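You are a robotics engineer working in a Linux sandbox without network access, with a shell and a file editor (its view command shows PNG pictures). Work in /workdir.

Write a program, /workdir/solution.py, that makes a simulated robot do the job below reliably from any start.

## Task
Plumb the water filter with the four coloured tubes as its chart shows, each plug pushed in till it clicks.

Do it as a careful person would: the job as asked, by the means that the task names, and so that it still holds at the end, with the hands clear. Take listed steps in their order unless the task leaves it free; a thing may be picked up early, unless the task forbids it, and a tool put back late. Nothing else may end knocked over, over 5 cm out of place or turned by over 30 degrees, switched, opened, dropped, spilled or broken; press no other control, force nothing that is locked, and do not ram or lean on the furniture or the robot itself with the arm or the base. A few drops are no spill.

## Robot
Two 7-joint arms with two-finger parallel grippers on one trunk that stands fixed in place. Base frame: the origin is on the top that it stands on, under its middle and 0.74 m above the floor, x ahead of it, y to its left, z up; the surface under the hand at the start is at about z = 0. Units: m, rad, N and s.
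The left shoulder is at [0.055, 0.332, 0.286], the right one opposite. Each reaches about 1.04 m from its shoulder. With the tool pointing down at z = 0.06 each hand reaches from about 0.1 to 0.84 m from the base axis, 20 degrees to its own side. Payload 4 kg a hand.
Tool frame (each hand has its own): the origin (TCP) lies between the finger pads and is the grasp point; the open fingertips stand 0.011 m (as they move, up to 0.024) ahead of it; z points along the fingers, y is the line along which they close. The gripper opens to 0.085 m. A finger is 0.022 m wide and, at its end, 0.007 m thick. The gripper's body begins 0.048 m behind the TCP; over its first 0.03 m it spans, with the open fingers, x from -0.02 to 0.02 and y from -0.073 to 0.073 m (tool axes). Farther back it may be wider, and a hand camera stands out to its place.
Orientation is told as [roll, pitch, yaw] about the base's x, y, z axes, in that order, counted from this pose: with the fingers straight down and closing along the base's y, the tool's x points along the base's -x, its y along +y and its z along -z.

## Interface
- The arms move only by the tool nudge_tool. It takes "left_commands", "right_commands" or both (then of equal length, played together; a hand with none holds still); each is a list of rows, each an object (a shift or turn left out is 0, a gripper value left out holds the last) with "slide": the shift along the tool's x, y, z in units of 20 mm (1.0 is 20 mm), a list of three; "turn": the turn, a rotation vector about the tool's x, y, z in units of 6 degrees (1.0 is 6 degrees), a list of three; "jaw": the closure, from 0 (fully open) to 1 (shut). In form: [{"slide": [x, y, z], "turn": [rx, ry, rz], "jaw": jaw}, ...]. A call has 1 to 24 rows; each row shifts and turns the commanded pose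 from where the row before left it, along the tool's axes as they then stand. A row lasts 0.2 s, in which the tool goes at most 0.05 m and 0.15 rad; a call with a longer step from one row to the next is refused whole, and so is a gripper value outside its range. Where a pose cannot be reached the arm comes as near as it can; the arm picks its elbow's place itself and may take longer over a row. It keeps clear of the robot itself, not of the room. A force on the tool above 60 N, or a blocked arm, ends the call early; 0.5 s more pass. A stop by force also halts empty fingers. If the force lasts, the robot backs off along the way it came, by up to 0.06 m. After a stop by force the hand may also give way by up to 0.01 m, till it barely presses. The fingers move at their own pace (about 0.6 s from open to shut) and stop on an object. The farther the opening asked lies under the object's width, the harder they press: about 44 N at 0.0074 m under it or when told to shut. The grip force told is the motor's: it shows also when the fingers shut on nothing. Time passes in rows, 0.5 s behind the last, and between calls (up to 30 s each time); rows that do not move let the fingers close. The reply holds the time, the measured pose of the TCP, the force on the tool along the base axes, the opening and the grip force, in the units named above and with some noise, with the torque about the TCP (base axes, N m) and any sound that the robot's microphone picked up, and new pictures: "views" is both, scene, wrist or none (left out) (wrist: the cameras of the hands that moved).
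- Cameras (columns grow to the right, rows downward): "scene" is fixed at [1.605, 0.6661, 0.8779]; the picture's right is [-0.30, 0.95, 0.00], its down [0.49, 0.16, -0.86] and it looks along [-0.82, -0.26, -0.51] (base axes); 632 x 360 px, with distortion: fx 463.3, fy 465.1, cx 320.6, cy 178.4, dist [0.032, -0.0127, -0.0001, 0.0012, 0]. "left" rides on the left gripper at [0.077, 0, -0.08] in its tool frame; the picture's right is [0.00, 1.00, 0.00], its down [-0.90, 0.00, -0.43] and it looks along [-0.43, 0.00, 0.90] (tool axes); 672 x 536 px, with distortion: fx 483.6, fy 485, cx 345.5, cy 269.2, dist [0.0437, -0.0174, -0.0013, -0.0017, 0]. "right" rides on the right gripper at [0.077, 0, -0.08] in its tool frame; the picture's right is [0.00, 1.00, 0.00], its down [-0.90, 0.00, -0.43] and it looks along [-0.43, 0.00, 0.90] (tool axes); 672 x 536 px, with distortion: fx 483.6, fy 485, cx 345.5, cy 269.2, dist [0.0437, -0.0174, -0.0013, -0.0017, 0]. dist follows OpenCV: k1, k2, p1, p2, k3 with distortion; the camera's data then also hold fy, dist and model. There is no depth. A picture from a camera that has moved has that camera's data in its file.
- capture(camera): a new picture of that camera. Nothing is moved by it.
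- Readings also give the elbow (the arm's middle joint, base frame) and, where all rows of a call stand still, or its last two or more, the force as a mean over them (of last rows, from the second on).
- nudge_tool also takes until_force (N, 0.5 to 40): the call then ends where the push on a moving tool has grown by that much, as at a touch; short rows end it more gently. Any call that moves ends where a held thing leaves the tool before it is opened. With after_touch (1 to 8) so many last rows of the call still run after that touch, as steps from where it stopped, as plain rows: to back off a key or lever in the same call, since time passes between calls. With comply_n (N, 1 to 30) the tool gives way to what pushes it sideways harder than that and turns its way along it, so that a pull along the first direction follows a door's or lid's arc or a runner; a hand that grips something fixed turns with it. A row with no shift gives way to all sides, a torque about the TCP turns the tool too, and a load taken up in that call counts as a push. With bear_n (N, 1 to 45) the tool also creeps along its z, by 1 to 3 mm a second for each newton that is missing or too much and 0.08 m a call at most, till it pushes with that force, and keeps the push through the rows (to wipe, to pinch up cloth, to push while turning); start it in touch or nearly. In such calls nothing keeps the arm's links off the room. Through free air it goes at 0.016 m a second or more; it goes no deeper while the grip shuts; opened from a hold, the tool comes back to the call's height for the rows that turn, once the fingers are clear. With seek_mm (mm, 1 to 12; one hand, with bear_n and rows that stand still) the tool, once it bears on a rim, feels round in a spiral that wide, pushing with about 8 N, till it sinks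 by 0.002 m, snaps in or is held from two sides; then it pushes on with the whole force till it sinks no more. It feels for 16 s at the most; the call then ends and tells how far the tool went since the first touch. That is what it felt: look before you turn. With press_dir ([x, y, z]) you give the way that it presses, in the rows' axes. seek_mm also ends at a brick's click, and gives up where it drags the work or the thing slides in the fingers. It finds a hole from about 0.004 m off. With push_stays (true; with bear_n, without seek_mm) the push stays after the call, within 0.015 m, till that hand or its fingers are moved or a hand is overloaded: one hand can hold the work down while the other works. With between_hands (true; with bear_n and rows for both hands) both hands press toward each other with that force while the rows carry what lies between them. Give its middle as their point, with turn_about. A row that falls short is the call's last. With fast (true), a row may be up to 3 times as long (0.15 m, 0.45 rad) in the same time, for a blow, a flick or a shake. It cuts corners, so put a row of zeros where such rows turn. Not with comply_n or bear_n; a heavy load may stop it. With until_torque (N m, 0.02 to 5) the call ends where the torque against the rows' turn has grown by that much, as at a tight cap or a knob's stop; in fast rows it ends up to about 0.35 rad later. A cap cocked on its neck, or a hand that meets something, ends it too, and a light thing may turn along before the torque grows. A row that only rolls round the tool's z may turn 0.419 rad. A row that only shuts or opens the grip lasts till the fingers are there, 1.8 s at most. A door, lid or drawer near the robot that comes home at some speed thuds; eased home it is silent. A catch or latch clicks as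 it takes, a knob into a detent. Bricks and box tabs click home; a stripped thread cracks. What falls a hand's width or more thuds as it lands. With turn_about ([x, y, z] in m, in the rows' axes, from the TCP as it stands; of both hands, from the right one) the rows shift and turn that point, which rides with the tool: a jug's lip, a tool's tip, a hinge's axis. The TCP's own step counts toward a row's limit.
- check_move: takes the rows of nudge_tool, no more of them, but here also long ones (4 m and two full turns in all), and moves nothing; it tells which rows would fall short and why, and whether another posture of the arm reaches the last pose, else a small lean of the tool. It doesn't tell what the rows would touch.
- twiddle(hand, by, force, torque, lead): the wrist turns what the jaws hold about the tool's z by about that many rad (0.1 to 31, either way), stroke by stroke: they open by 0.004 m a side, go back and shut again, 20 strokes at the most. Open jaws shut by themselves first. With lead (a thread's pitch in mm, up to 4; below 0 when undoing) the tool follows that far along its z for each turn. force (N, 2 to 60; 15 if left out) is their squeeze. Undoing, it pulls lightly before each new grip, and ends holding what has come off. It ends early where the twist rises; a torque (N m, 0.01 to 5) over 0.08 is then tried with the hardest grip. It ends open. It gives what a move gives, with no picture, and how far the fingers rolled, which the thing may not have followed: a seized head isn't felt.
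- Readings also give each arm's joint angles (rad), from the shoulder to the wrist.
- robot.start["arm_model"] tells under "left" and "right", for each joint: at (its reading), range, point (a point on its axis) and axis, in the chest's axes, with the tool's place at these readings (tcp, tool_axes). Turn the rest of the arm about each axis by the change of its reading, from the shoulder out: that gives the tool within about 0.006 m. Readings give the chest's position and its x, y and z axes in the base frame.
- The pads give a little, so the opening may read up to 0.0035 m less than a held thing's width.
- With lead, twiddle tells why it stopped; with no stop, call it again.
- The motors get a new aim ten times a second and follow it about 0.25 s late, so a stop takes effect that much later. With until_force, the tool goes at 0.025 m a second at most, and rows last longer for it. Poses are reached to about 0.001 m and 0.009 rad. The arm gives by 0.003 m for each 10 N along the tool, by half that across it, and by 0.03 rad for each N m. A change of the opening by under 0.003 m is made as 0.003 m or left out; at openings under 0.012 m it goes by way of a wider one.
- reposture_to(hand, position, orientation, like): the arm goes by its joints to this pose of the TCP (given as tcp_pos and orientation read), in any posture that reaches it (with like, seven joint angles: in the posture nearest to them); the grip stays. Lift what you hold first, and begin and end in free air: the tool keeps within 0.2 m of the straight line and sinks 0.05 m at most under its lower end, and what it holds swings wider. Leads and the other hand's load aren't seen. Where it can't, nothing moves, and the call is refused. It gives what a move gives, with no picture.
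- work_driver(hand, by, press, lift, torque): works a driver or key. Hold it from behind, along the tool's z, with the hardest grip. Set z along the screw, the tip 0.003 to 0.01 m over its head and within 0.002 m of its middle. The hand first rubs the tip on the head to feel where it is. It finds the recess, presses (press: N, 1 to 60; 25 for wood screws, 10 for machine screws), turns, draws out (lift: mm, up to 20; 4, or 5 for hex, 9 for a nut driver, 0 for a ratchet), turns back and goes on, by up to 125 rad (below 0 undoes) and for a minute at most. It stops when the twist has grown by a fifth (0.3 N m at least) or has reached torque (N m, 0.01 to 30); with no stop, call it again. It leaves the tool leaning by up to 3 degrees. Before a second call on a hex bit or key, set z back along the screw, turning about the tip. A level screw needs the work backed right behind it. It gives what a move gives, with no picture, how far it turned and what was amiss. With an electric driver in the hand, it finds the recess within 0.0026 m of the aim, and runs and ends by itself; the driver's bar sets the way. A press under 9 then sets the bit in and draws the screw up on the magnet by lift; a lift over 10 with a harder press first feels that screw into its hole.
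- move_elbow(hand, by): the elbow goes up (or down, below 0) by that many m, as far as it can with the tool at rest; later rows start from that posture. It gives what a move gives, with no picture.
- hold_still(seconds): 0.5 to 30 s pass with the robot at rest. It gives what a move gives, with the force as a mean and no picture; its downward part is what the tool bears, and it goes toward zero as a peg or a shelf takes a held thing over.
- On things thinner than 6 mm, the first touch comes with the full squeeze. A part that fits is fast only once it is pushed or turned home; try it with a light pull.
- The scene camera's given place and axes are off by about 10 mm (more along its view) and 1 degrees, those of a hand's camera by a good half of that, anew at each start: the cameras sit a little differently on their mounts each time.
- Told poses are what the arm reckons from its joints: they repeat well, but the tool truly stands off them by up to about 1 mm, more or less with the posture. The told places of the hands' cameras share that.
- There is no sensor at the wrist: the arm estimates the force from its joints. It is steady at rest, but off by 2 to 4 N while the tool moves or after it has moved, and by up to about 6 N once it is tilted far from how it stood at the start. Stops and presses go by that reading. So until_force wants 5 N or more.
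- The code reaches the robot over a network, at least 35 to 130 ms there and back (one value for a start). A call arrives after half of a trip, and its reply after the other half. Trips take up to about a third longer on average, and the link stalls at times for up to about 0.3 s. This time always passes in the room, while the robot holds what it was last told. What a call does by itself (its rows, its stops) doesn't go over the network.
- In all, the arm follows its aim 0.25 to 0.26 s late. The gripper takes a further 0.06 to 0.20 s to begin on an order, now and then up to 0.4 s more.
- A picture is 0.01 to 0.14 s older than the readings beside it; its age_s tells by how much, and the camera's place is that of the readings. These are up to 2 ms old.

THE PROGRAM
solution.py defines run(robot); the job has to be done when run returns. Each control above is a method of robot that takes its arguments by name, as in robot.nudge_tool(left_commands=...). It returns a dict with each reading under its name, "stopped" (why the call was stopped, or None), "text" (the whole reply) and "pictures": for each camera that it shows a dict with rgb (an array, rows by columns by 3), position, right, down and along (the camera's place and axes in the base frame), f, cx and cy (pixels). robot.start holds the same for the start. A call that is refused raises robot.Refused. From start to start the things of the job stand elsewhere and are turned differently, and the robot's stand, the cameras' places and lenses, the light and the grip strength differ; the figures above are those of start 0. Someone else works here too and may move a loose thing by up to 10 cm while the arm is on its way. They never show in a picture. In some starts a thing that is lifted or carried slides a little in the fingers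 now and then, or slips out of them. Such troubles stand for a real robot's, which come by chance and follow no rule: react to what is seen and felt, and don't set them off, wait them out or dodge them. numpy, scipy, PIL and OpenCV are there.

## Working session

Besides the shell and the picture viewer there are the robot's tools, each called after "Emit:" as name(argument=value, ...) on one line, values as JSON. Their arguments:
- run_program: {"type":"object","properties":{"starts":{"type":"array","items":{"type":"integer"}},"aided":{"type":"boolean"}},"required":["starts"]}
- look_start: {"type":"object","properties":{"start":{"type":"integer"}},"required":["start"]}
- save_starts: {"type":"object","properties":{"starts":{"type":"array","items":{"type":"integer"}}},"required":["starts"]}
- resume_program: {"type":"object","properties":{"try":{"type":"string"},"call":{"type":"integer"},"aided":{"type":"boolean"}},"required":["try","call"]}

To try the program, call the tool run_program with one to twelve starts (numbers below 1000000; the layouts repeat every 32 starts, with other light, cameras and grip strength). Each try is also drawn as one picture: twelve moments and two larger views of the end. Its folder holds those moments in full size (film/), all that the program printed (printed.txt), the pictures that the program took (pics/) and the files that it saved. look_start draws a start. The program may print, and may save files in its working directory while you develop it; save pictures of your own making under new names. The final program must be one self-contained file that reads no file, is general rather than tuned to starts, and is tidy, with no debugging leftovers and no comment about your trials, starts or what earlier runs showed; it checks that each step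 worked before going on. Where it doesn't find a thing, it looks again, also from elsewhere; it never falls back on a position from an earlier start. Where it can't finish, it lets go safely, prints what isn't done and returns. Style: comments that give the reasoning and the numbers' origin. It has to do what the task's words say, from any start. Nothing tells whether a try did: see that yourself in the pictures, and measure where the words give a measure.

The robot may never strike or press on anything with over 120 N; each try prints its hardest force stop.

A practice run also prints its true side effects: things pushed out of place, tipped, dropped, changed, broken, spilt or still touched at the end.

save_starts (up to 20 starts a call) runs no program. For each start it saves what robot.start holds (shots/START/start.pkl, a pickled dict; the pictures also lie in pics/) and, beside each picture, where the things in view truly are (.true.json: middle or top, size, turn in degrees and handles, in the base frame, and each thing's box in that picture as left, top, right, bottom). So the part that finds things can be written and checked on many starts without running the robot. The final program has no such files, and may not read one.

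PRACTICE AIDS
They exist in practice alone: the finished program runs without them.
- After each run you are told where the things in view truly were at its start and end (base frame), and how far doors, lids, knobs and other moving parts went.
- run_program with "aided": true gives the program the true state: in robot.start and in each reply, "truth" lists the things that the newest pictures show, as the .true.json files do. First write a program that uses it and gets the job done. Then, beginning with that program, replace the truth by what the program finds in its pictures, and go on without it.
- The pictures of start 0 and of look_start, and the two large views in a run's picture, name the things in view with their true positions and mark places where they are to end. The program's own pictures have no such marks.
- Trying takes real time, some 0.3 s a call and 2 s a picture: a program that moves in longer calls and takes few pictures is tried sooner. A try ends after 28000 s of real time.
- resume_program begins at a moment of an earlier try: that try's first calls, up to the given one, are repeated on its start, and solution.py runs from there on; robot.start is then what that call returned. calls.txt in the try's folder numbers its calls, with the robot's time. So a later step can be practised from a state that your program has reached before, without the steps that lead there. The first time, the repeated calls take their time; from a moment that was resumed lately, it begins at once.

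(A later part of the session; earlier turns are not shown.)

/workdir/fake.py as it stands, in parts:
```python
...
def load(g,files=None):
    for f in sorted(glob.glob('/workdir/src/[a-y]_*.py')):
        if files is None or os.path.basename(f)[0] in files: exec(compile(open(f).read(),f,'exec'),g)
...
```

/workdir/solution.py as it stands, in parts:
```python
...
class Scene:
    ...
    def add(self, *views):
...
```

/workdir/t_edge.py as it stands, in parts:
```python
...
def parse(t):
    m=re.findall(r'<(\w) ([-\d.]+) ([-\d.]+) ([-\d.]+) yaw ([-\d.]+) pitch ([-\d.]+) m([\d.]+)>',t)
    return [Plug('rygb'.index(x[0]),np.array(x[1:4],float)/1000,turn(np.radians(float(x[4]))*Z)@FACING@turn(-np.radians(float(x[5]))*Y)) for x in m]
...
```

```bash
cd /workdir && python3 - <<'E'
import glob,cv2,numpy as np
rows=[]
for d,side in (('054_start317','right'),('054_start318','left')):
    fs=sorted(glob.glob(f'runs/{d}/pics/*_{side}.png'))[-5:]
    rows.append(np.hstack([cv2.imread(f) for f in (fs[0],fs[2],fs[4])]))
cv2.imwrite('v/a.png',np.vstack(rows))
E
cat src/f_start.py; sed -n '/^class Held/,$p' src/g_hand.py | grep -vE '^\s*log\('
```

```text
# ---------------------------------------------------------------- getting ready

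def hand_pose(x, y, z, tilt=0.0, roll=0.0, yaw=0.0):
    return np.array([x, y, z]), hand_axes(tilt, roll, yaw)


# From here the idle hand sees the whole filter while it keeps well away from it and from the other hand.
SIDE_VIEW = hand_pose(0.20, -0.34, 0.35, 35, 0, -50)
# Poses from which the hand camera sees the face, from far to near and from different sides, so that
# an error of its mount cannot pass for a shift of the filter.
OVERVIEW = hand_pose(0.14, -0.15, 0.33, 20, 0, -25)
FACE_VIEWS = [hand_pose(0.12, -0.06, 0.19, 20, 0, -35), hand_pose(0.10, 0.04, 0.17, 10, 10, 30),
              hand_pose(0.09, 0.09, 0.09, 20, 15, 0), hand_pose(0.11, -0.03, 0.09, 35, 0, -15),
              hand_pose(0.09, -0.12, 0.09, 15, 0, 10)]
CHART_VIEWS = [hand_pose(0.13, -0.20, 0.43, 63, 0, -35), hand_pose(0.10, -0.15, 0.41, 62, 0, -30),
               hand_pose(0.12, -0.25, 0.43, 60, 0, -45)]


def find_filter(robot):
    """Both arms, set to the filter's rough frame. If it does not show, the hands may be hiding it:
    they rise and draw in toward their shoulders bit by bit, and all cameras look again."""
    arms = [Arm(robot, side) for side in ("left", "right")]
    for _ in range(4):
        for camera in ("scene", "left", "right"):
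            frame = locate_filter(robot.capture(camera=camera)["pictures"][camera])
            if frame is not None:
                for arm in arms:
                    arm.set_frame(frame)
                return arms
        for arm in arms:
            inward = unit((arm.joint_points[1] - arm.aim[0]) * (1, 1, 0))
            arm.slide((arm.aim[0] + 0.04 * inward + 0.01 * Z, arm.aim[1]), 0.005, until_force=7)
    raise Trouble("the filter does not show")


def look_again(arm, *others):
    """Sets the arms' frame anew from a hand's view of the whole face. That is good to a centimetre,
    if a third of the marks' weight shows."""
    view = View(arm.look().picture)
    place, score = refine_place(view, log_colour(view.rgb, 1.5), np.insert(arm.frame.numbers, 2, 0.0))
    log("overview", *place.round(4), score)
    if score > 6:
        for each in arm, *others:
            each.set_frame(Frame(*place[[0, 1, 3]]))
            each.doubt = 0.01


def come_forward(arm):
    """Brings a hand out from over the filter, where the forearm may all but touch the shelf. If a finger
    (they spread 6 cm) may be behind the board, the tips are lifted 2 cm over its top first."""
    place, axes = arm.chain(arm.joints)[0]
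    if place[1] + 0.06 + arm.doubt > BOARD[0, 1]:
        for _ in range(5):
            if arm.creep((place, axes)) < 0.2:
                break
        for pose in between((place, axes), (place + over(0.532, place[2]) * Z, axes), 0.02):
            arm.creep(pose)
        place = pose[0]
    for pose in between((place, axes), (place + (0.05 - place[0]) * X - 0.01 * Y, axes), 0.04):
        arm.creep(pose)


def get_ready(arms):
    """Takes the arm that is nearer to the sockets to the overview, and the other one out of its way."""
    for arm in arms:
        arm.doubt = 0.03
    arm, idle = sorted(arms, key=lambda a: np.linalg.norm(a.joint_points[1] - 0.1 * X))
    if idle.pose[0][0] > -0.05:
        # The working hand is then by the board, and needs to know better where that stands.
        with contextlib.suppress(Trouble):
            idle.move(SIDE_VIEW)
            look_again(idle, arm)
        ahead = idle.frame.axes @ (idle.pose[0] - idle.joint_points[1])
        for _ in range(2):
            idle.reposture(idle.joints - np.eye(7)[0] * np.arctan2(ahead[1], ahead[0]) * idle.joint_axes[0, 2] / 2)
    posture, room = arm.posture_for(OVERVIEW)
    if room < 0:
        raise Trouble("the filter is out of reach")
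    if arm.pose[0][0] < 0:
        come_forward(arm)
    x, y, z = arm.pose[0]
    for joints in arm.blend(posture, [np.array([max(x, 0.09), min(y - 0.02, -0.15), z])]):
        arm.reposture(joints)
    arm.wrist_middle = arm.posture_for(hand_pose(0.1, 0.0, 0.1, 20))[0][6]
    return arm


def measure_filter(arm):
    """Sets the arm's frame and its camera's mount from the sockets' rims."""
    look_again(arm)
    for _ in range(3):
        sightings, miss = [], np.inf
        for pose in FACE_VIEWS:
            with contextlib.suppress(Trouble):
                arm.move(pose)
                view = arm.look()
                rims = find_rims(view, 0.006 if len(sightings) > 1 else 0.02, 0.6)
                log("rims", [r[0] for r in rims])
                if len(rims) > 1:
                    point = arm.pose[0] + 0.008 * arm.pose[1][:, 2]
                    sightings.append((view.picture, rims, arm.frame.to_base(point), finger_column(view, point)))
                    frame, arm.mount, miss = calibrate(sightings, arm.frame)
                    arm.set_frame(frame)
                    log("CAL", *frame.numbers.round(5), *arm.mount.round(5), round(miss, 3))
        # A pixel is 0.3 mm on the face in these views.
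        if len(sightings) > 2 and miss < 0.5:
            arm.doubt = 0.0
            return
    raise Trouble("the sockets could not be measured")


def chart_colours(view):
    """The colour of the line under each of the chart's dots, or None for one that does not show.
    Each line is sought 10 mm to either side, in a strip 12 to 17 mm under its dot."""
    image = log_colour(view.rgb, 0.6)
    strip = np.array([[y * Y - z * Z for z in np.linspace(0.012, 0.017, 6)] for y in np.linspace(-0.01, 0.01, 41)])
    inks = np.array([unit(np.subtract(swatch[2], np.mean(swatch[2]))) for swatch in SWATCHES])
    colours = []
    for dot in DOTS:
        seen = view.sample(image, dot + strip).mean(axis=1)
        likeness = (seen - np.median(seen, axis=0)) @ inks.T
        colours.append(int(likeness.max(axis=0).argmax()) if likeness.max() > 0.2 else None)
    return colours


def read_chart(arm):
    """The colour that belongs in each socket; a reading counts once it gives each tube two ends."""
    for pose in CHART_VIEWS:
        with contextlib.suppress(Trouble):
            arm.move(pose)
            colours = chart_colours(arm.look())
            if all(colours.count(colour) == 2 for colour in range(len(COLOURS))):
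                return colours
    raise Trouble("the chart could not be read")
class Held:
    """A plug in the hand, kept in the tool's axes."""

    def __init__(self, plug, pose):
        self.colour = plug.colour
        self.middle, self.axes = pose[1].T @ (plug.middle - pose[0]), pose[1].T @ plug.axes

    def plug(self, pose):
        return Plug(self.colour, pose[0] + pose[1] @ self.middle, pose[1] @ self.axes)

    def pose_for(self, tip, roll):
        """The hand's pose that points the plug at the face with its tip at a place."""
        axes = hand_axes(TILT, roll)
        axes = Rotation.align_vectors([-X], [axes @ self.axes[:, 0]])[0].as_matrix() @ axes
        return tip - axes @ (self.middle + TIP * self.axes[:, 0]), axes


def take_plug(arm, grip):
    take(arm, grip)
    # The pads centre the plug and turn it till two flats lie against them.
    held = Held(grip.thing, arm.pose)
    along = unit(held.axes[:, 0] * (1, 0, 1))
    held.middle, held.axes = held.middle * (1, 0, 1), np.c_[along, Y, np.cross(along, Y)]
    return held


def over_socket(home):
    return raised((home[0] + 0.045 * X, home[1]), TRAVEL)


def socket_roll(arm, held, socket):
    """The least roll of the hand at which the arm has good room at a socket, else the roomiest."""
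    rooms = {}
    for roll in (*ROLLS, 30, -30):
        home = held.pose_for(SOCKETS[socket] - DEPTH * X, roll)
        rooms[roll] = arm.room_at(home, over_socket(home))
        if rooms[roll] > 0.012:
            break
    if max(rooms.values()) < 0.002:
        raise Trouble("the socket is out of reach")
    return max(rooms, key=rooms.get)


def push_home(arm, mouth):
    """Pushes the plug, whose stem is in its socket, till it clicks; tells whether it did. The arm and
    the pads give about 1 mm for each 1.5 N."""
    position, axes = arm.pose[0], arm.aim[1]
    ahead = 0.0
    arm.heard.clear()

    def push(lower, pitch):
        nonlocal ahead
        ahead = min(ahead + np.clip((24 - arm.force[0]) / 1500, -0.002, 0.004), 0.042)
        spin = turn(np.radians(pitch) * Y)
        stopped = arm.slide((mouth + spin @ (position - mouth) - ahead * X - lower * Z, spin @ axes), 0.004)
        return stopped or any("snap" in sound for sound in arm.heard)

    ended = False
    while not ended and arm.force[0] < 19 and ahead < 0.04:
        ended = push(*ROCKING[0])
    for rock in ROCKING[1:]:
        ended = ended or push(*rock)
    arm.slide(arm.pose, 0.005)
    return any("snap" in sound for sound in arm.heard)


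def find_hole(arm, held, socket, roll):
    """Looks at the plug in the hand and at its socket, and moves the stem in till it bears. Gives the
    socket's mouth as the arm reckons it, or None if the stem is not in."""
    view = arm.look()
    seen = fit_edges(view, held.plug(arm.pose), np.array([0.0025, 0.0008, 0.002]), np.array([0.02, 0.08, 0.02]))
    mouth = SOCKETS[socket] + socket_shift(view)
    held = Held(seen, arm.pose)

    def depth():
        return mouth[0] - held.plug(arm.pose).at(TIP * X)[0]

    arm.slide(held.pose_for(mouth + 0.005 * X, roll), 0.004, until_force=7)
    arm.slide(held.pose_for(mouth - 0.013 * X, roll), 0.003, until_force=7)
    if depth() < 0.004:
        tip = held.middle + TIP * held.axes[:, 0]
        arm.play([{}, {}], bear_n=10, seek_mm=4, press_dir=(arm.aim[1].T @ -X).tolist(), turn_about=tip.tolist())
        arm.aim = arm.pose
    return mouth if depth() > 0.004 else None


def plug_in(arm, grip, socket, woven):
    """Takes a plug to its socket and pushes it in; tells whether it clicked. woven says that its tube
    runs under a loop that the plug has to be lifted out of."""
    roll = socket_roll(arm, Held(grip.thing, Grip(grip.thing).pose), socket)
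    held = take_plug(arm, grip)
    before, home = (held.pose_for(SOCKETS[socket] + out * X, roll) for out in (STAND_OFF, -DEPTH))
    # A tube that snags must not be torn from its plug, nor pull another plug out, which takes over 10 N.
    arm.move(drawn_back(arm.aim), step=0.01, until_force=9)
    above = over_socket(home)
    corner = above[0] + (arm.aim[0][1] - above[0][1]) * Y, above[1]
    if woven and arm.room_at(corner) > 0.01:
        # The loop rises with the tube and would catch on the fingers, but near the face it is held down.
        arm.move(corner, [above], 0.01, until_force=9)
    arm.move(above, [before, home], 0.015, until_force=9)
    for _ in range(2):
        arm.move(before, [home], 0.01, until_force=9)
        if arm.width < 0.0145:
            raise Trouble("the plug slipped out of the fingers")
        mouth = find_hole(arm, held, socket, roll)
        if mouth is not None:
            clicked = push_home(arm, mouth)
            let_go(arm)
            # A fresh grip takes the strain off a plug that has jammed.
            return clicked or press_home(arm, held.colour, socket)
        arm.slide((arm.aim[0] + 0.008 * X, arm.aim[1]), 0.004)
    raise Trouble("the stem did not find its socket")


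def stands_out(view, colour, socket):
    """The plug in a socket as a near view shows it, and how far it stands out from home."""
    shift = socket_shift(view)
    guess = plug_at_socket(colour, socket, 0.003)
    guess.middle += shift
    plug = fit_plug([view], guess, np.array([0.005, 0.0007, 0.0004]), np.array([0.3, 0.02, 0.02]))
    return plug, plug.middle[0] - shift[0] - HOME


def press_home(arm, colour, socket):
    """Sees to a plug that is in its socket but perhaps not home; tells whether it is home now. One that
    has not clicked stands out by 4 mm or more; one that has can be drawn out by 2 mm of play."""
    plug = plug_at_socket(colour, socket, 0.003)
    roll = socket_roll(arm, Held(plug, Grip(plug).pose), socket)
    plug, out = stands_out(hover(arm, Grip(plug, roll=roll)), colour, socket)
    if plug.match < 0.8:
        raise Trouble("the plug is not in its socket")
    if out < 0.0014:
        return True
    take_plug(arm, Grip(plug, roll=roll))
    clicked = push_home(arm, plug.at((HOME + out) * X))
    let_go(arm)
    return clicked or out < 0.003
```

View /workdir/v/a.png

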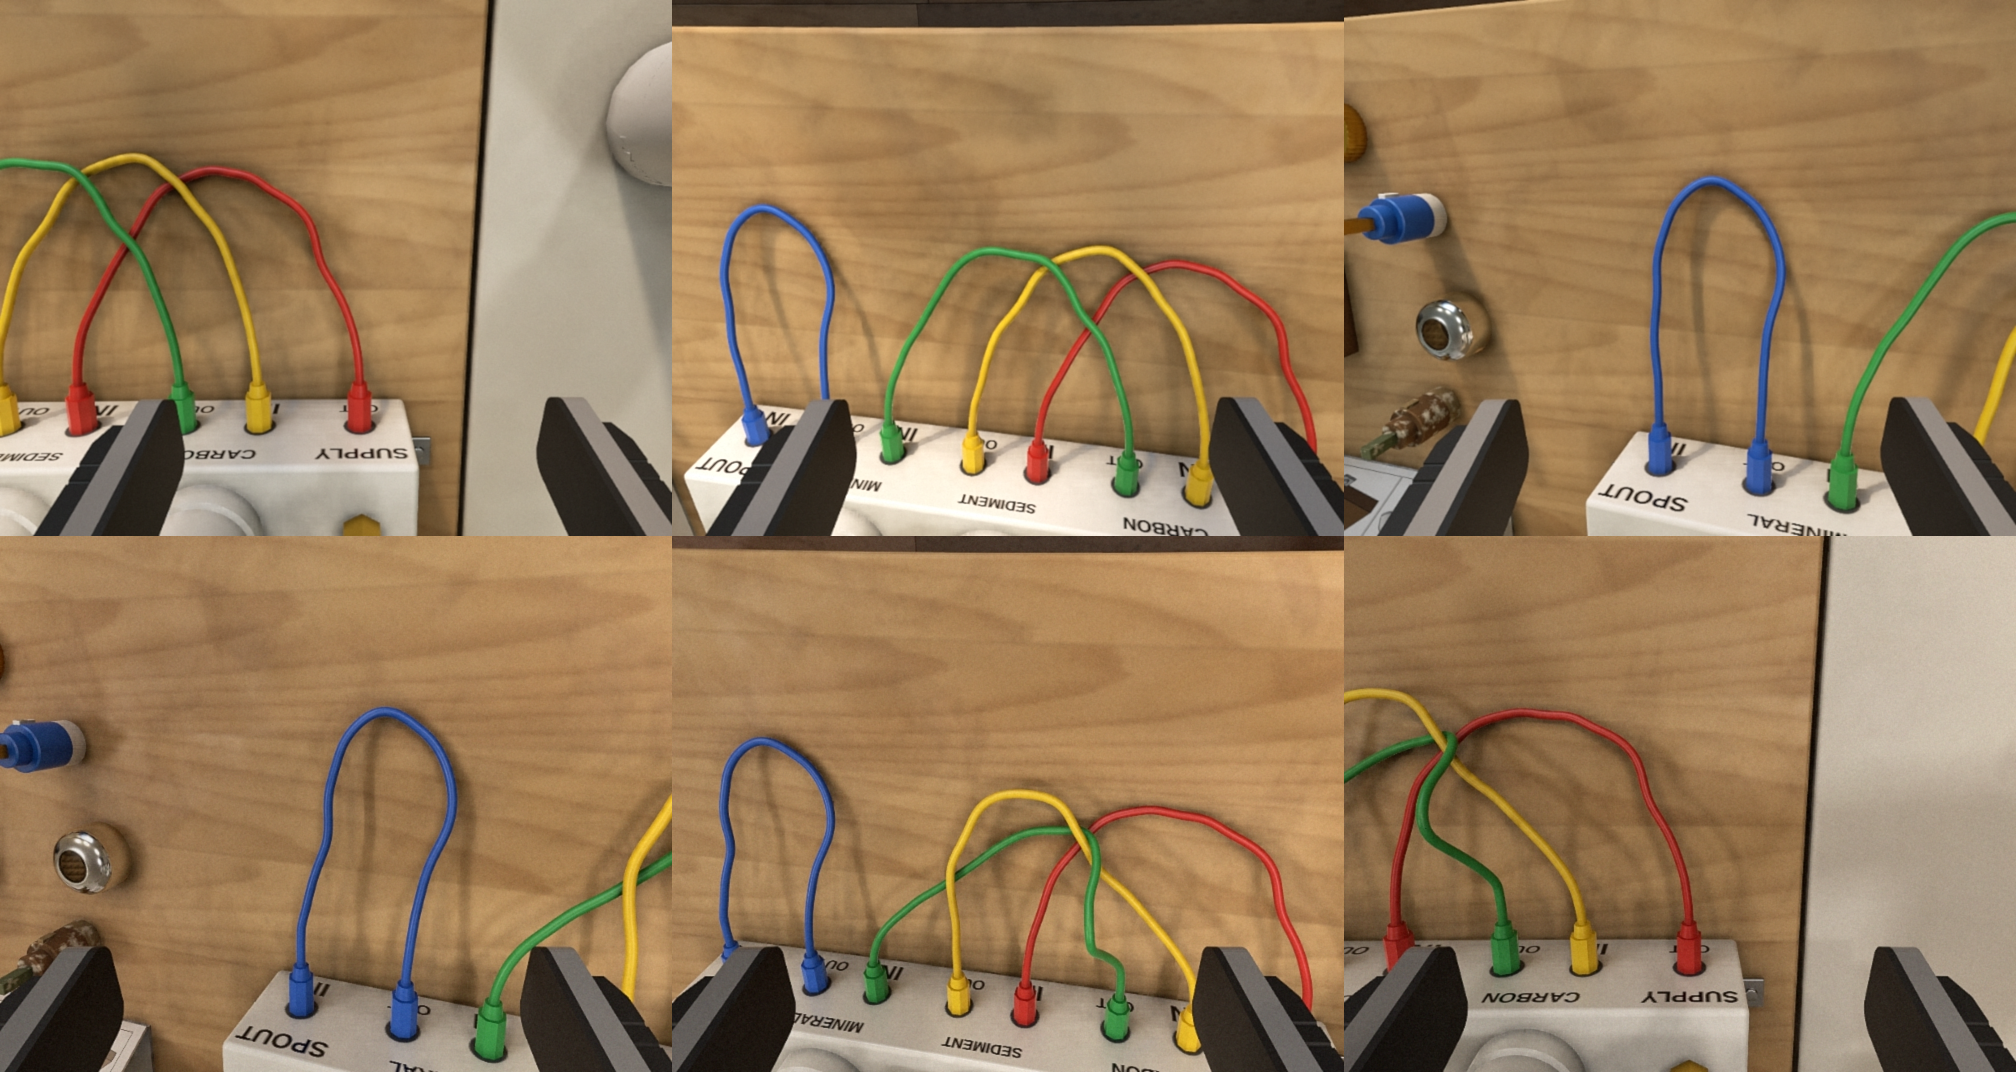

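```bash
cd /workdir && cmp solution.py final_052.py && echo same; python3 - <<'E'
import ast,re,collections
src=open('solution.py').read(); t=ast.parse(src)
defs=set()
for n in ast.walk(t):
    if isinstance(n,(ast.FunctionDef,ast.ClassDef)): defs.add(n.name)
for n in t.body:
    if isinstance(n,ast.Assign):
        for m in ast.walk(n):
            if isinstance(m,ast.Name) and isinstance(m.ctx,ast.Store): defs.add(m.id)
    if isinstance(n,(ast.Import,ast.ImportFrom)):
        for a in n.names: defs.add(a.asname or a.name)
c=collections.Counter(re.findall(r'\w+',src))
print('used once:',[d for d in defs if c[d]<2])
print('file access:',re.findall(r'\bopen\(|np\.load|imread|pickle|truth',src))
print('prints:',[l.strip() for l in src.splitlines() if 'print(' in l])
E
head -c 900 runs/054_start318/calls.txt; ls runs/054_start318; cat t_seq.py
```

```text
same
used once: []
file access: []
prints: ['print("Gave up:", trouble)', 'print("Not done: no tube is plugged in.")', 'print("Not done (sockets counted from the left):", ", ".join(missing))', 'print("All eight plugs are home.")']
1 0.1 s capture
2 7.2 s reposture_to
3 8.8 s reposture_to
4 10.4 s reposture_to
5 12.0 s reposture_to
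6 13.5 s reposture_to
7 15.1 s reposture_to
8 16.7 s reposture_to
9 18.3 s reposture_to
10 19.9 s reposture_to
11 21.5 s reposture_to
12 23.1 s reposture_to
13 24.7 s reposture_to
14 26.3 s reposture_to
15 27.9 s reposture_to
16 29.5 s reposture_to
17 30.2 s nudge_tool
18 30.3 s capture
19 32.3 s reposture_to
20 34.3 s reposture_to
21 35.7 s reposture_to
22 37.1 s reposture_to
23 38.5 s reposture_to
24 39.9 s reposture_to
25 41.3 s reposture_to
26 42.6 s reposture_to
27 44.1 s reposture_to
28 45.6 s reposture_to
29 47.0 s reposture_to
30 48.4 s reposture_to
31 49.4 s reposture_to
32 50.6 s reposture_to
33 52.0 s reposture_to
34 54.3 s reposture_to
35 55.9 s reposture_to
36 57.4 s reposture_to
37 59.0 s reposture_to
38 60.6 s reposture_to
39 62.1 s reposture_to
40 63.7 s reposture_to
41 6calls.txt
film
film.png
pics
printed.txt
solution.py
import sys,glob,json,numpy as np
d=glob.glob('runs/*'+sys.argv[1])[-1]
fx,fy,yaw=map(float,sys.argv[2:5])
R=np.array([[np.cos(yaw),-np.sin(yaw),0],[np.sin(yaw),np.cos(yaw),0],[0,0,1]])
pics=[p for p in sorted(glob.glob(d+'/pics/*.json')) if '/000_' not in p]
calls=[l.split() for l in open(d+'/calls.txt')]
k=0;t0=0;buf=[]
for c in calls:
    t=float(c[1])
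    if c[3]=='capture':
        j=json.load(open(pics[k])); name=pics[k].split('/')[-1][:3];k+=1
        right,down,along=(np.array(j[n]) for n in('right','down','along'))
        x=-0.9*down-0.43*along; z=-0.43*down+0.9*along
        tcp=np.array(j['position'])-0.077*x+0.08*z
        print(' '.join(buf),'\n  #%s t%.0f pic%s'%(c[0],t,name),((tcp-(fx,fy,0))@R*1000).round().astype(int)); buf=[]
    else: buf.append('%s%.1f'%('r' if c[3][0]=='r' else '',t-t0))
    t0=t
```

Emit:
run_program(starts=[734211,90517,418806,655038,271993,812345,150020,567891,333337,999001,48271,620014])

```text
start 734211: the program ran to its end; ended at 636 s after 385 calls; force stops 0; side effects: none; picture: runs/055_start734211/film.png
truly, at the start (base frame, m): red tube middle [0.674, 0.358, 0.004]; red tube plug middle [0.596, 0.449, 0.008], turned 21.0 degrees; red tube plug middle [0.671, 0.478, 0.008], turned 21.0 degrees; yellow tube middle [0.654, 0.226, 0.004]; yellow tube plug middle [0.539, 0.257, 0.008], turned 55.0 degrees; yellow tube plug middle [0.584, 0.323, 0.008], turned 55.0 degrees; green tube middle [0.788, 0.475, 0.004]; green tube plug middle [0.684, 0.535, 0.008], turned 41.0 degrees; green tube plug middle [0.745, 0.587, 0.008], turned 41.0 degrees; blue tube middle [0.584, 0.267, 0.008]; blue tube plug middle [0.48, 0.323, 0.008], turned 39.0 degrees; blue tube plug middle [0.542, 0.374, 0.008], turned 40.0 degrees
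truly, at the end (base frame, m): red tube middle [0.515, 0.307, 0.025]; red tube plug middle [0.375, 0.314, 0.04], turned 46.0 degrees; red tube plug middle [0.508, 0.448, 0.04], turned 45.0 degrees; yellow tube middle [0.559, 0.349, 0.022]; yellow tube plug middle [0.423, 0.363, 0.04], turned 45.0 degrees; yellow tube plug middle [0.545, 0.485, 0.04], turned 45.0 degrees; green tube middle [0.6, 0.391, 0.027]; green tube plug middle [0.46, 0.4, 0.04], turned 45.0 degrees; green tube plug middle [0.593, 0.533, 0.04], turned 45.0 degrees; blue tube middle [0.734, 0.521, 0.029]; blue tube plug middle [0.63, 0.569, 0.04], turned 44.0 degrees; blue tube plug middle [0.678, 0.618, 0.04], turned 45.0 degrees
All eight plugs are home.

start 90517: the program ran to its end; ended at 2605 s after 1702 calls; force stops 0; side effects: none; picture: runs/055_start90517/film.png
truly, at the start (base frame, m): red tube middle [0.418, -0.683, 0.004]; red tube plug middle [0.456, -0.57, 0.008], turned -38.0 degrees; red tube plug middle [0.519, -0.62, 0.008], turned -38.0 degrees; yellow tube middle [0.24, -0.578, 0.006]; yellow tube plug middle [0.3, -0.477, 0.008], turned -50.0 degrees; yellow tube plug middle [0.345, -0.526, 0.008], turned -43.0 degrees; green tube middle [0.524, -0.813, 0.004]; green tube plug middle [0.517, -0.693, 0.008], turned -16.0 degrees; green tube plug middle [0.594, -0.716, 0.008], turned -16.0 degrees; blue tube middle [0.322, -0.56, 0.006]; blue tube plug middle [0.361, -0.438, 0.008], turned -50.0 degrees; blue tube plug middle [0.41, -0.501, 0.008], turned -51.0 degrees
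truly, at the end (base frame, m): red tube middle [0.36, -0.471, 0.029]; red tube plug middle [0.483, -0.473, 0.04], turned -45.0 degrees; red tube plug middle [0.35, -0.34, 0.04], turned -44.0 degrees; yellow tube middle [0.398, -0.531, 0.031]; yellow tube plug middle [0.398, -0.388, 0.04], turned -45.0 degrees; yellow tube plug middle [0.52, -0.51, 0.04], turned -45.0 degrees; green tube middle [0.428, -0.566, 0.025]; green tube plug middle [0.435, -0.425, 0.04], turned -44.0 degrees; green tube plug middle [0.568, -0.557, 0.04], turned -45.0 degrees; blue tube middle [0.576, -0.715, 0.029]; blue tube plug middle [0.605, -0.594, 0.04], turned -45.0 degrees; blue tube plug middle [0.654, -0.643, 0.04], turned -45.0 degrees
All eight plugs are home.

start 418806: the program ran to its end; ended at 653 s after 380 calls; force stops 0; side effects: none; picture: runs/055_start418806/film.png
truly, at the start (base frame, m): red tube middle [0.44, -0.665, 0.006]; red tube plug middle [0.473, -0.547, 0.008], turned -35.0 degrees; red tube plug middle [0.551, -0.61, 0.008], turned -45.0 degrees; yellow tube middle [0.275, -0.418, 0.004]; yellow tube plug middle [0.331, -0.312, 0.008], turned -47.0 degrees; yellow tube plug middle [0.385, -0.371, 0.008], turned -47.0 degrees; green tube middle [0.504, -0.641, 0.004]; green tube plug middle [0.608, -0.581, 0.008], turned -80.0 degrees; green tube plug middle [0.623, -0.659, 0.008], turned -79.0 degrees; blue tube middle [0.342, -0.563, 0.004]; blue tube plug middle [0.397, -0.457, 0.008], turned -47.0 degrees; blue tube plug middle [0.452, -0.515, 0.008], turned -47.0 degrees
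truly, at the end (base frame, m): red tube middle [0.377, -0.444, 0.026]; red tube plug middle [0.385, -0.304, 0.04], turned -44.0 degrees; red tube plug middle [0.518, -0.437, 0.04], turned -46.0 degrees; yellow tube middle [0.42, -0.488, 0.022]; yellow tube plug middle [0.434, -0.353, 0.04], turned -45.0 degrees; yellow tube plug middle [0.555, -0.474, 0.04], turned -45.0 degrees; green tube middle [0.462, -0.53, 0.028]; green tube plug middle [0.47, -0.39, 0.04], turned -45.0 degrees; green tube plug middle [0.603, -0.522, 0.04], turned -45.0 degrees; blue tube middle [0.587, -0.663, 0.023]; blue tube plug middle [0.64, -0.559, 0.04], turned -45.0 degrees; blue tube plug middle [0.689, -0.608, 0.04], turned -45.0 degrees
All eight plugs are home.

start 655038: the program ran to its end; ended at 788 s after 458 calls; force stops 0; side effects: none; picture: runs/055_start655038/film.png
truly, at the start (base frame, m): red tube middle [0.724, 0.439, 0.004]; red tube plug middle [0.606, 0.423, 0.008], turned 78.0 degrees; red tube plug middle [0.623, 0.501, 0.008], turned 78.0 degrees; yellow tube middle [0.505, 0.133, 0.004]; yellow tube plug middle [0.428, 0.225, 0.008], turned 20.0 degrees; yellow tube plug middle [0.503, 0.252, 0.008], turned 20.0 degrees; green tube middle [0.825, 0.572, 0.004]; green tube plug middle [0.707, 0.554, 0.008], turned 80.0 degrees; green tube plug middle [0.722, 0.632, 0.008], turned 80.0 degrees; blue tube middle [0.588, 0.331, 0.004]; blue tube plug middle [0.469, 0.346, 0.008], turned 63.0 degrees; blue tube plug middle [0.505, 0.417, 0.008], turned 63.0 degrees
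truly, at the end (base frame, m): red tube middle [0.515, 0.308, 0.022]; red tube plug middle [0.374, 0.314, 0.04], turned 45.0 degrees; red tube plug middle [0.508, 0.448, 0.04], turned 45.0 degrees; yellow tube middle [0.559, 0.349, 0.024]; yellow tube plug middle [0.423, 0.363, 0.04], turned 45.0 degrees; yellow tube plug middle [0.545, 0.485, 0.04], turned 44.0 degrees; green tube middle [0.602, 0.394, 0.025]; green tube plug middle [0.46, 0.4, 0.04], turned 45.0 degrees; green tube plug middle [0.593, 0.533, 0.04], turned 45.0 degrees; blue tube middle [0.732, 0.515, 0.022]; blue tube plug middle [0.63, 0.569, 0.04], turned 44.0 degrees; blue tube plug middle [0.679, 0.618, 0.04], turned 45.0 degrees
All eight plugs are home.

start 271993: the program ran to its end; ended at 783 s after 458 calls; force stops 0; side effects: none; picture: runs/055_start271993/film.png
truly, at the start (base frame, m): red tube middle [0.436, -0.609, 0.006]; red tube plug middle [0.503, -0.529, 0.01], turned 153.0 degrees; red tube plug middle [0.535, -0.561, 0.008], turned 104.0 degrees; yellow tube middle [0.272, -0.442, 0.004]; yellow tube plug middle [0.318, -0.333, 0.008], turned -42.0 degrees; yellow tube plug middle [0.377, -0.385, 0.008], turned -43.0 degrees; green tube middle [0.544, -0.689, 0.004]; green tube plug middle [0.641, -0.618, 0.008], turned -73.0 degrees; green tube plug middle [0.664, -0.695, 0.008], turned -73.0 degrees; blue tube middle [0.366, -0.497, 0.004]; blue tube plug middle [0.446, -0.404, 0.008], turned -58.0 degrees; blue tube plug middle [0.48, -0.476, 0.008], turned -59.0 degrees
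truly, at the end (base frame, m): red tube middle [0.386, -0.437, 0.045]; red tube plug middle [0.385, -0.304, 0.04], turned 136.0 degrees; red tube plug middle [0.518, -0.437, 0.04], turned 134.0 degrees; yellow tube middle [0.42, -0.488, 0.022]; yellow tube plug middle [0.434, -0.353, 0.04], turned -45.0 degrees; yellow tube plug middle [0.555, -0.474, 0.04], turned -45.0 degrees; green tube middle [0.462, -0.529, 0.025]; green tube plug middle [0.471, -0.389, 0.04], turned -45.0 degrees; green tube plug middle [0.603, -0.522, 0.04], turned -45.0 degrees; blue tube middle [0.587, -0.663, 0.023]; blue tube plug middle [0.64, -0.559, 0.04], turned -45.0 degrees; blue tube plug middle [0.689, -0.608, 0.04], turned -45.0 degrees; chrome dome cover middle [0.776, -0.79, 0.016], turned -45.0 degrees; new cartridge middle [0.725, -0.868, 0.039], turned -45.0 degrees; worn cartridge middle [0.853, -0.755, 0.039], turned -45.0 degrees; brass ring nut middle [0.733, -0.967, 0.008], turned -45.0 degrees
All eight plugs are home.

start 812345: the program ran to its end; ended at 902 s after 533 calls; force stops 0; side effects: none; picture: runs/055_start812345/film.png
truly, at the start (base frame, m): red tube middle [0.436, -0.609, 0.006]; red tube plug middle [0.503, -0.529, 0.01], turned 153.0 degrees; red tube plug middle [0.535, -0.561, 0.008], turned 104.0 degrees; yellow tube middle [0.272, -0.442, 0.004]; yellow tube plug middle [0.318, -0.333, 0.008], turned -42.0 degrees; yellow tube plug middle [0.377, -0.385, 0.008], turned -43.0 degrees; green tube middle [0.544, -0.689, 0.004]; green tube plug middle [0.641, -0.618, 0.008], turned -73.0 degrees; green tube plug middle [0.664, -0.695, 0.008], turned -73.0 degrees; blue tube middle [0.366, -0.497, 0.004]; blue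 tube plug middle [0.446, -0.404, 0.008], turned -58.0 degrees; blue tube plug middle [0.48, -0.476, 0.008], turned -59.0 degrees
truly, at the end (base frame, m): red tube middle [0.377, -0.445, 0.028]; red tube plug middle [0.385, -0.304, 0.04], turned -45.0 degrees; red tube plug middle [0.519, -0.437, 0.04], turned -45.0 degrees; yellow tube middle [0.42, -0.488, 0.022]; yellow tube plug middle [0.434, -0.353, 0.04], turned -44.0 degrees; yellow tube plug middle [0.555, -0.474, 0.04], turned -45.0 degrees; green tube middle [0.463, -0.53, 0.024]; green tube plug middle [0.471, -0.39, 0.04], turned -44.0 degrees; green tube plug middle [0.603, -0.522, 0.04], turned -45.0 degrees; blue tube middle [0.587, -0.662, 0.023]; blue tube plug middle [0.64, -0.559, 0.04], turned -46.0 degrees; blue tube plug middle [0.689, -0.608, 0.04], turned -45.0 degrees
All eight plugs are home.

start 150020: the program ran to its end; ended at 623 s after 381 calls; force stops 0; side effects: none; picture: runs/055_start150020/film.png
truly, at the start (base frame, m): red tube middle [0.706, 0.415, 0.004]; red tube plug middle [0.595, 0.457, 0.008], turned 50.0 degrees; red tube plug middle [0.646, 0.518, 0.008], turned 50.0 degrees; yellow tube middle [0.542, 0.214, 0.004]; yellow tube plug middle [0.426, 0.244, 0.008], turned 56.0 degrees; yellow tube plug middle [0.471, 0.31, 0.008], turned 56.0 degrees; green tube middle [0.792, 0.508, 0.004]; green tube plug middle [0.683, 0.557, 0.008], turned 46.0 degrees; green tube plug middle [0.738, 0.615, 0.008], turned 46.0 degrees; blue tube middle [0.643, 0.308, 0.004]; blue tube plug middle [0.525, 0.331, 0.008], turned 59.0 degrees; blue tube plug middle [0.566, 0.4, 0.008], turned 59.0 degrees
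truly, at the end (base frame, m): red tube middle [0.515, 0.308, 0.022]; red tube plug middle [0.374, 0.314, 0.04], turned 45.0 degrees; red tube plug middle [0.508, 0.448, 0.04], turned 45.0 degrees; yellow tube middle [0.562, 0.354, 0.024]; yellow tube plug middle [0.423, 0.363, 0.04], turned 46.0 degrees; yellow tube plug middle [0.545, 0.485, 0.04], turned 45.0 degrees; green tube middle [0.597, 0.389, 0.026]; green tube plug middle [0.46, 0.4, 0.04], turned 45.0 degrees; green tube plug middle [0.593, 0.533, 0.04], turned 44.0 degrees; blue tube middle [0.733, 0.516, 0.023]; blue tube plug middle [0.629, 0.569, 0.04], turned 44.0 degrees; blue tube plug middle [0.678, 0.618, 0.04], turned 44.0 degrees
All eight plugs are home.

start 567891: the program ran to its end; ended at 740 s after 435 calls; force stops 0; side effects: none; picture: runs/055_start567891/film.png
truly, at the start (base frame, m): red tube middle [0.716, 0.377, 0.004]; red tube plug middle [0.606, 0.423, 0.008], turned 47.0 degrees; red tube plug middle [0.66, 0.483, 0.008], turned 48.0 degrees; yellow tube middle [0.498, 0.183, 0.004]; yellow tube plug middle [0.387, 0.228, 0.008], turned 48.0 degrees; yellow tube plug middle [0.44, 0.287, 0.008], turned 48.0 degrees; green tube middle [0.732, 0.396, 0.006]; green tube plug middle [0.631, 0.464, 0.008], turned 37.0 degrees; green tube plug middle [0.698, 0.508, 0.008], turned 38.0 degrees; blue tube middle [0.628, 0.298, 0.004]; blue tube plug middle [0.516, 0.339, 0.008], turned 51.0 degrees; blue tube plug middle [0.566, 0.401, 0.008], turned 51.0 degrees
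truly, at the end (base frame, m): red tube middle [0.508, 0.338, 0.033]; red tube plug middle [0.375, 0.314, 0.04], turned 47.0 degrees; red tube plug middle [0.508, 0.448, 0.04], turned 44.0 degrees; yellow tube middle [0.559, 0.349, 0.023]; yellow tube plug middle [0.423, 0.363, 0.04], turned 45.0 degrees; yellow tube plug middle [0.545, 0.485, 0.04], turned 44.0 degrees; green tube middle [0.597, 0.388, 0.034]; green tube plug middle [0.46, 0.4, 0.04], turned 45.0 degrees; green tube plug middle [0.593, 0.533, 0.04], turned 45.0 degrees; blue tube middle [0.733, 0.516, 0.023]; blue tube plug middle [0.63, 0.569, 0.04], turned 44.0 degrees; blue tube plug middle [0.678, 0.618, 0.04], turned 45.0 degrees
All eight plugs are home.

start 333337: the program ran to its end; ended at 815 s after 502 calls; force stops 0; side effects: none; picture: runs/055_start333337/film.png
truly, at the start (base frame, m): red tube middle [0.436, -0.609, 0.006]; red tube plug middle [0.503, -0.529, 0.01], turned 153.0 degrees; red tube plug middle [0.535, -0.561, 0.008], turned 104.0 degrees; yellow tube middle [0.272, -0.442, 0.004]; yellow tube plug middle [0.318, -0.333, 0.008], turned -42.0 degrees; yellow tube plug middle [0.377, -0.385, 0.008], turned -43.0 degrees; green tube middle [0.544, -0.689, 0.004]; green tube plug middle [0.641, -0.618, 0.008], turned -73.0 degrees; green tube plug middle [0.664, -0.695, 0.008], turned -73.0 degrees; blue tube middle [0.366, -0.497, 0.004]; blue tube plug middle [0.446, -0.404, 0.008], turned -58.0 degrees; blue tube plug middle [0.48, -0.476, 0.008], turned -59.0 degrees
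truly, at the end (base frame, m): red tube middle [0.377, -0.445, 0.028]; red tube plug middle [0.385, -0.304, 0.04], turned -45.0 degrees; red tube plug middle [0.518, -0.438, 0.04], turned -45.0 degrees; yellow tube middle [0.42, -0.488, 0.022]; yellow tube plug middle [0.434, -0.353, 0.04], turned -45.0 degrees; yellow tube plug middle [0.555, -0.474, 0.04], turned -45.0 degrees; green tube middle [0.462, -0.53, 0.025]; green tube plug middle [0.47, -0.39, 0.04], turned -44.0 degrees; green tube plug middle [0.603, -0.522, 0.04], turned -45.0 degrees; blue tube middle [0.587, -0.663, 0.023]; blue tube plug middle [0.64, -0.559, 0.04], turned -45.0 degrees; blue tube plug middle [0.689, -0.608, 0.04], turned -45.0 degrees
All eight plugs are home.

start 999001: the program ran to its end; ended at 763 s after 445 calls; force stops 0; side effects: none; picture: runs/055_start999001/film.png
truly, at the start (base frame, m): red tube middle [0.436, -0.609, 0.006]; red tube plug middle [0.503, -0.529, 0.01], turned 153.0 degrees; red tube plug middle [0.535, -0.561, 0.008], turned 104.0 degrees; yellow tube middle [0.272, -0.442, 0.004]; yellow tube plug middle [0.318, -0.333, 0.008], turned -42.0 degrees; yellow tube plug middle [0.377, -0.385, 0.008], turned -43.0 degrees; green tube middle [0.544, -0.689, 0.004]; green tube plug middle [0.641, -0.618, 0.008], turned -73.0 degrees; green tube plug middle [0.664, -0.695, 0.008], turned -73.0 degrees; blue tube middle [0.366, -0.497, 0.004]; blue tube plug middle [0.446, -0.404, 0.008], turned -58.0 degrees; blue tube plug middle [0.48, -0.476, 0.008], turned -59.0 degrees
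truly, at the end (base frame, m): red tube middle [0.378, -0.445, 0.029]; red tube plug middle [0.519, -0.437, 0.04], turned 135.0 degrees; red tube plug middle [0.385, -0.304, 0.04], turned 135.0 degrees; yellow tube middle [0.42, -0.488, 0.022]; yellow tube plug middle [0.434, -0.353, 0.04], turned -45.0 degrees; yellow tube plug middle [0.555, -0.474, 0.04], turned -45.0 degrees; green tube middle [0.462, -0.53, 0.03]; green tube plug middle [0.471, -0.39, 0.04], turned -45.0 degrees; green tube plug middle [0.603, -0.522, 0.04], turned -45.0 degrees; blue tube middle [0.587, -0.663, 0.023]; blue tube plug middle [0.64, -0.559, 0.04], turned -45.0 degrees; blue tube plug middle [0.689, -0.608, 0.04], turned -45.0 degrees
All eight plugs are home.

start 48271: the program ran to its end; ended at 639 s after 389 calls; force stops 0; side effects: none; picture: runs/055_start48271/film.png
truly, at the start (base frame, m): red tube middle [0.74, 0.403, 0.004]; red tube plug middle [0.621, 0.418, 0.008], turned 63.0 degrees; red tube plug middle [0.657, 0.49, 0.008], turned 63.0 degrees; yellow tube middle [0.623, 0.195, 0.005]; yellow tube plug middle [0.512, 0.244, 0.008], turned 47.0 degrees; yellow tube plug middle [0.57, 0.3, 0.008], turned 47.0 degrees; green tube middle [0.815, 0.366, 0.005]; green tube plug middle [0.698, 0.397, 0.008], turned 54.0 degrees; green tube plug middle [0.758, 0.478, 0.008], turned 45.0 degrees; blue tube middle [0.572, 0.263, 0.004]; blue tube plug middle [0.478, 0.337, 0.008], turned 32.0 degrees; blue tube plug middle [0.547, 0.379, 0.008], turned 32.0 degrees
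truly, at the end (base frame, m): red tube middle [0.515, 0.308, 0.022]; red tube plug middle [0.374, 0.314, 0.04], turned 45.0 degrees; red tube plug middle [0.508, 0.448, 0.04], turned 45.0 degrees; yellow tube middle [0.559, 0.348, 0.027]; yellow tube plug middle [0.423, 0.363, 0.04], turned 45.0 degrees; yellow tube plug middle [0.545, 0.485, 0.04], turned 45.0 degrees; green tube middle [0.6, 0.391, 0.025]; green tube plug middle [0.46, 0.4, 0.04], turned 46.0 degrees; green tube plug middle [0.593, 0.533, 0.04], turned 44.0 degrees; blue tube middle [0.733, 0.516, 0.023]; blue tube plug middle [0.629, 0.57, 0.04], turned 44.0 degrees; blue tube plug middle [0.678, 0.618, 0.04], turned 44.0 degrees
All eight plugs are home.

start 620014: the program ran to its end; ended at 725 s after 439 calls; force stops 0; side effects: none; picture: runs/055_start620014/film.png
truly, at the start (base frame, m): red tube middle [0.495, -0.635, 0.004]; red tube plug middle [0.534, -0.522, 0.008], turned -39.0 degrees; red tube plug middle [0.597, -0.572, 0.008], turned -39.0 degrees; yellow tube middle [0.269, -0.578, 0.004]; yellow tube plug middle [0.317, -0.47, 0.008], turned -44.0 degrees; yellow tube plug middle [0.376, -0.524, 0.008], turned -44.0 degrees; green tube middle [0.543, -0.749, 0.004]; green tube plug middle [0.59, -0.639, 0.008], turned -43.0 degrees; green tube plug middle [0.649, -0.693, 0.008], turned -43.0 degrees; blue tube middle [0.336, -0.487, 0.004]; blue tube plug middle [0.393, -0.382, 0.008], turned -48.0 degrees; blue tube plug middle [0.446, -0.442, 0.008], turned -49.0 degrees
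truly, at the end (base frame, m): red tube middle [0.379, -0.444, 0.021]; red tube plug middle [0.385, -0.304, 0.04], turned -44.0 degrees; red tube plug middle [0.518, -0.437, 0.04], turned -45.0 degrees; yellow tube middle [0.43, -0.48, 0.038]; yellow tube plug middle [0.554, -0.474, 0.04], turned -46.0 degrees; yellow tube plug middle [0.434, -0.353, 0.04], turned -44.0 degrees; green tube middle [0.46, -0.527, 0.026]; green tube plug middle [0.471, -0.389, 0.04], turned -45.0 degrees; green tube plug middle [0.603, -0.522, 0.04], turned -46.0 degrees; blue tube middle [0.586, -0.662, 0.023]; blue tube plug middle [0.64, -0.559, 0.04], turned -45.0 degrees; blue tube plug middle [0.689, -0.608, 0.04], turned -45.0 degrees
All eight plugs are home.
```

```bash
cd /workdir && cat > t_sheet.py <<'E'
import sys,glob,json,numpy as np,cv2
d=glob.glob('runs/*'+sys.argv[1])[-1]
fx,fy,yaw=map(float,sys.argv[2:5]); t0,t1=map(float,sys.argv[5:7])
R=np.array([[np.cos(yaw),-np.sin(yaw),0],[np.sin(yaw),np.cos(yaw),0],[0,0,1]])
pics=[p for p in sorted(glob.glob(d+'/pics/*.json'),key=lambda p:int(p.split('/')[-1].split('_')[0])) if '/000_' not in p]
calls=[l.split() for l in open(d+'/calls.txt')]
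caps=[c for c in calls if c[3]=='capture']
print(len(pics),len(caps))
out=[]
for p,c in zip(pics,caps):
    j=json.load(open(p)); right,down,along=(np.array(j[n]) for n in('right','down','along'))
    x=-0.9*down-0.43*along; z=-0.43*down+0.9*along
    tcp=(np.array(j['position'])-0.077*x+0.08*z-(fx,fy,0))@R
    zz=z@R
    if tcp[2]>0.2 and abs(tcp[0]-0.18)<0.028 and abs(tcp[1]+0.11)<0.045 and abs(zz[1])<0.08 and t0<=float(c[1])<=t1:
        im=cv2.imread(p[:-5]+'.png')[100:536][::-1,::-1].copy()
        im=cv2.resize(im,(400,260),interpolation=cv2.INTER_AREA)
        cv2.putText(im,'#%s t%.0f'%(c[0],float(c[1])),(5,252),0,0.7,(0,0,0),2); out.append(im)
print(len(out))
n=5
while len(out)%n: out.append(out[0]*0)
cv2.imwrite('v/a.png',np.vstack([np.hstack(out[i:i+n]) for i in range(0,len(out),n)]))
E
grep -h "^CAL" runs/051_start277/printed.txt | tail -1
read fx fy yaw <<< $(grep -h "^CAL" runs/051_start277/printed.txt | tail -1 | cut -d' ' -f2-4); python3 t_sheet.py start90517 $fx $fy $yaw 0 1700
```

```text
Traceback (most recent call last):
  File "/workdir/t_sheet.py", line 3, in <module>
    fx,fy,yaw=map(float,sys.argv[2:5]); t0,t1=map(float,sys.argv[5:7])
    ^^^^^^^^^
ValueError: not enough values to unpack (expected 3, got 2)
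```

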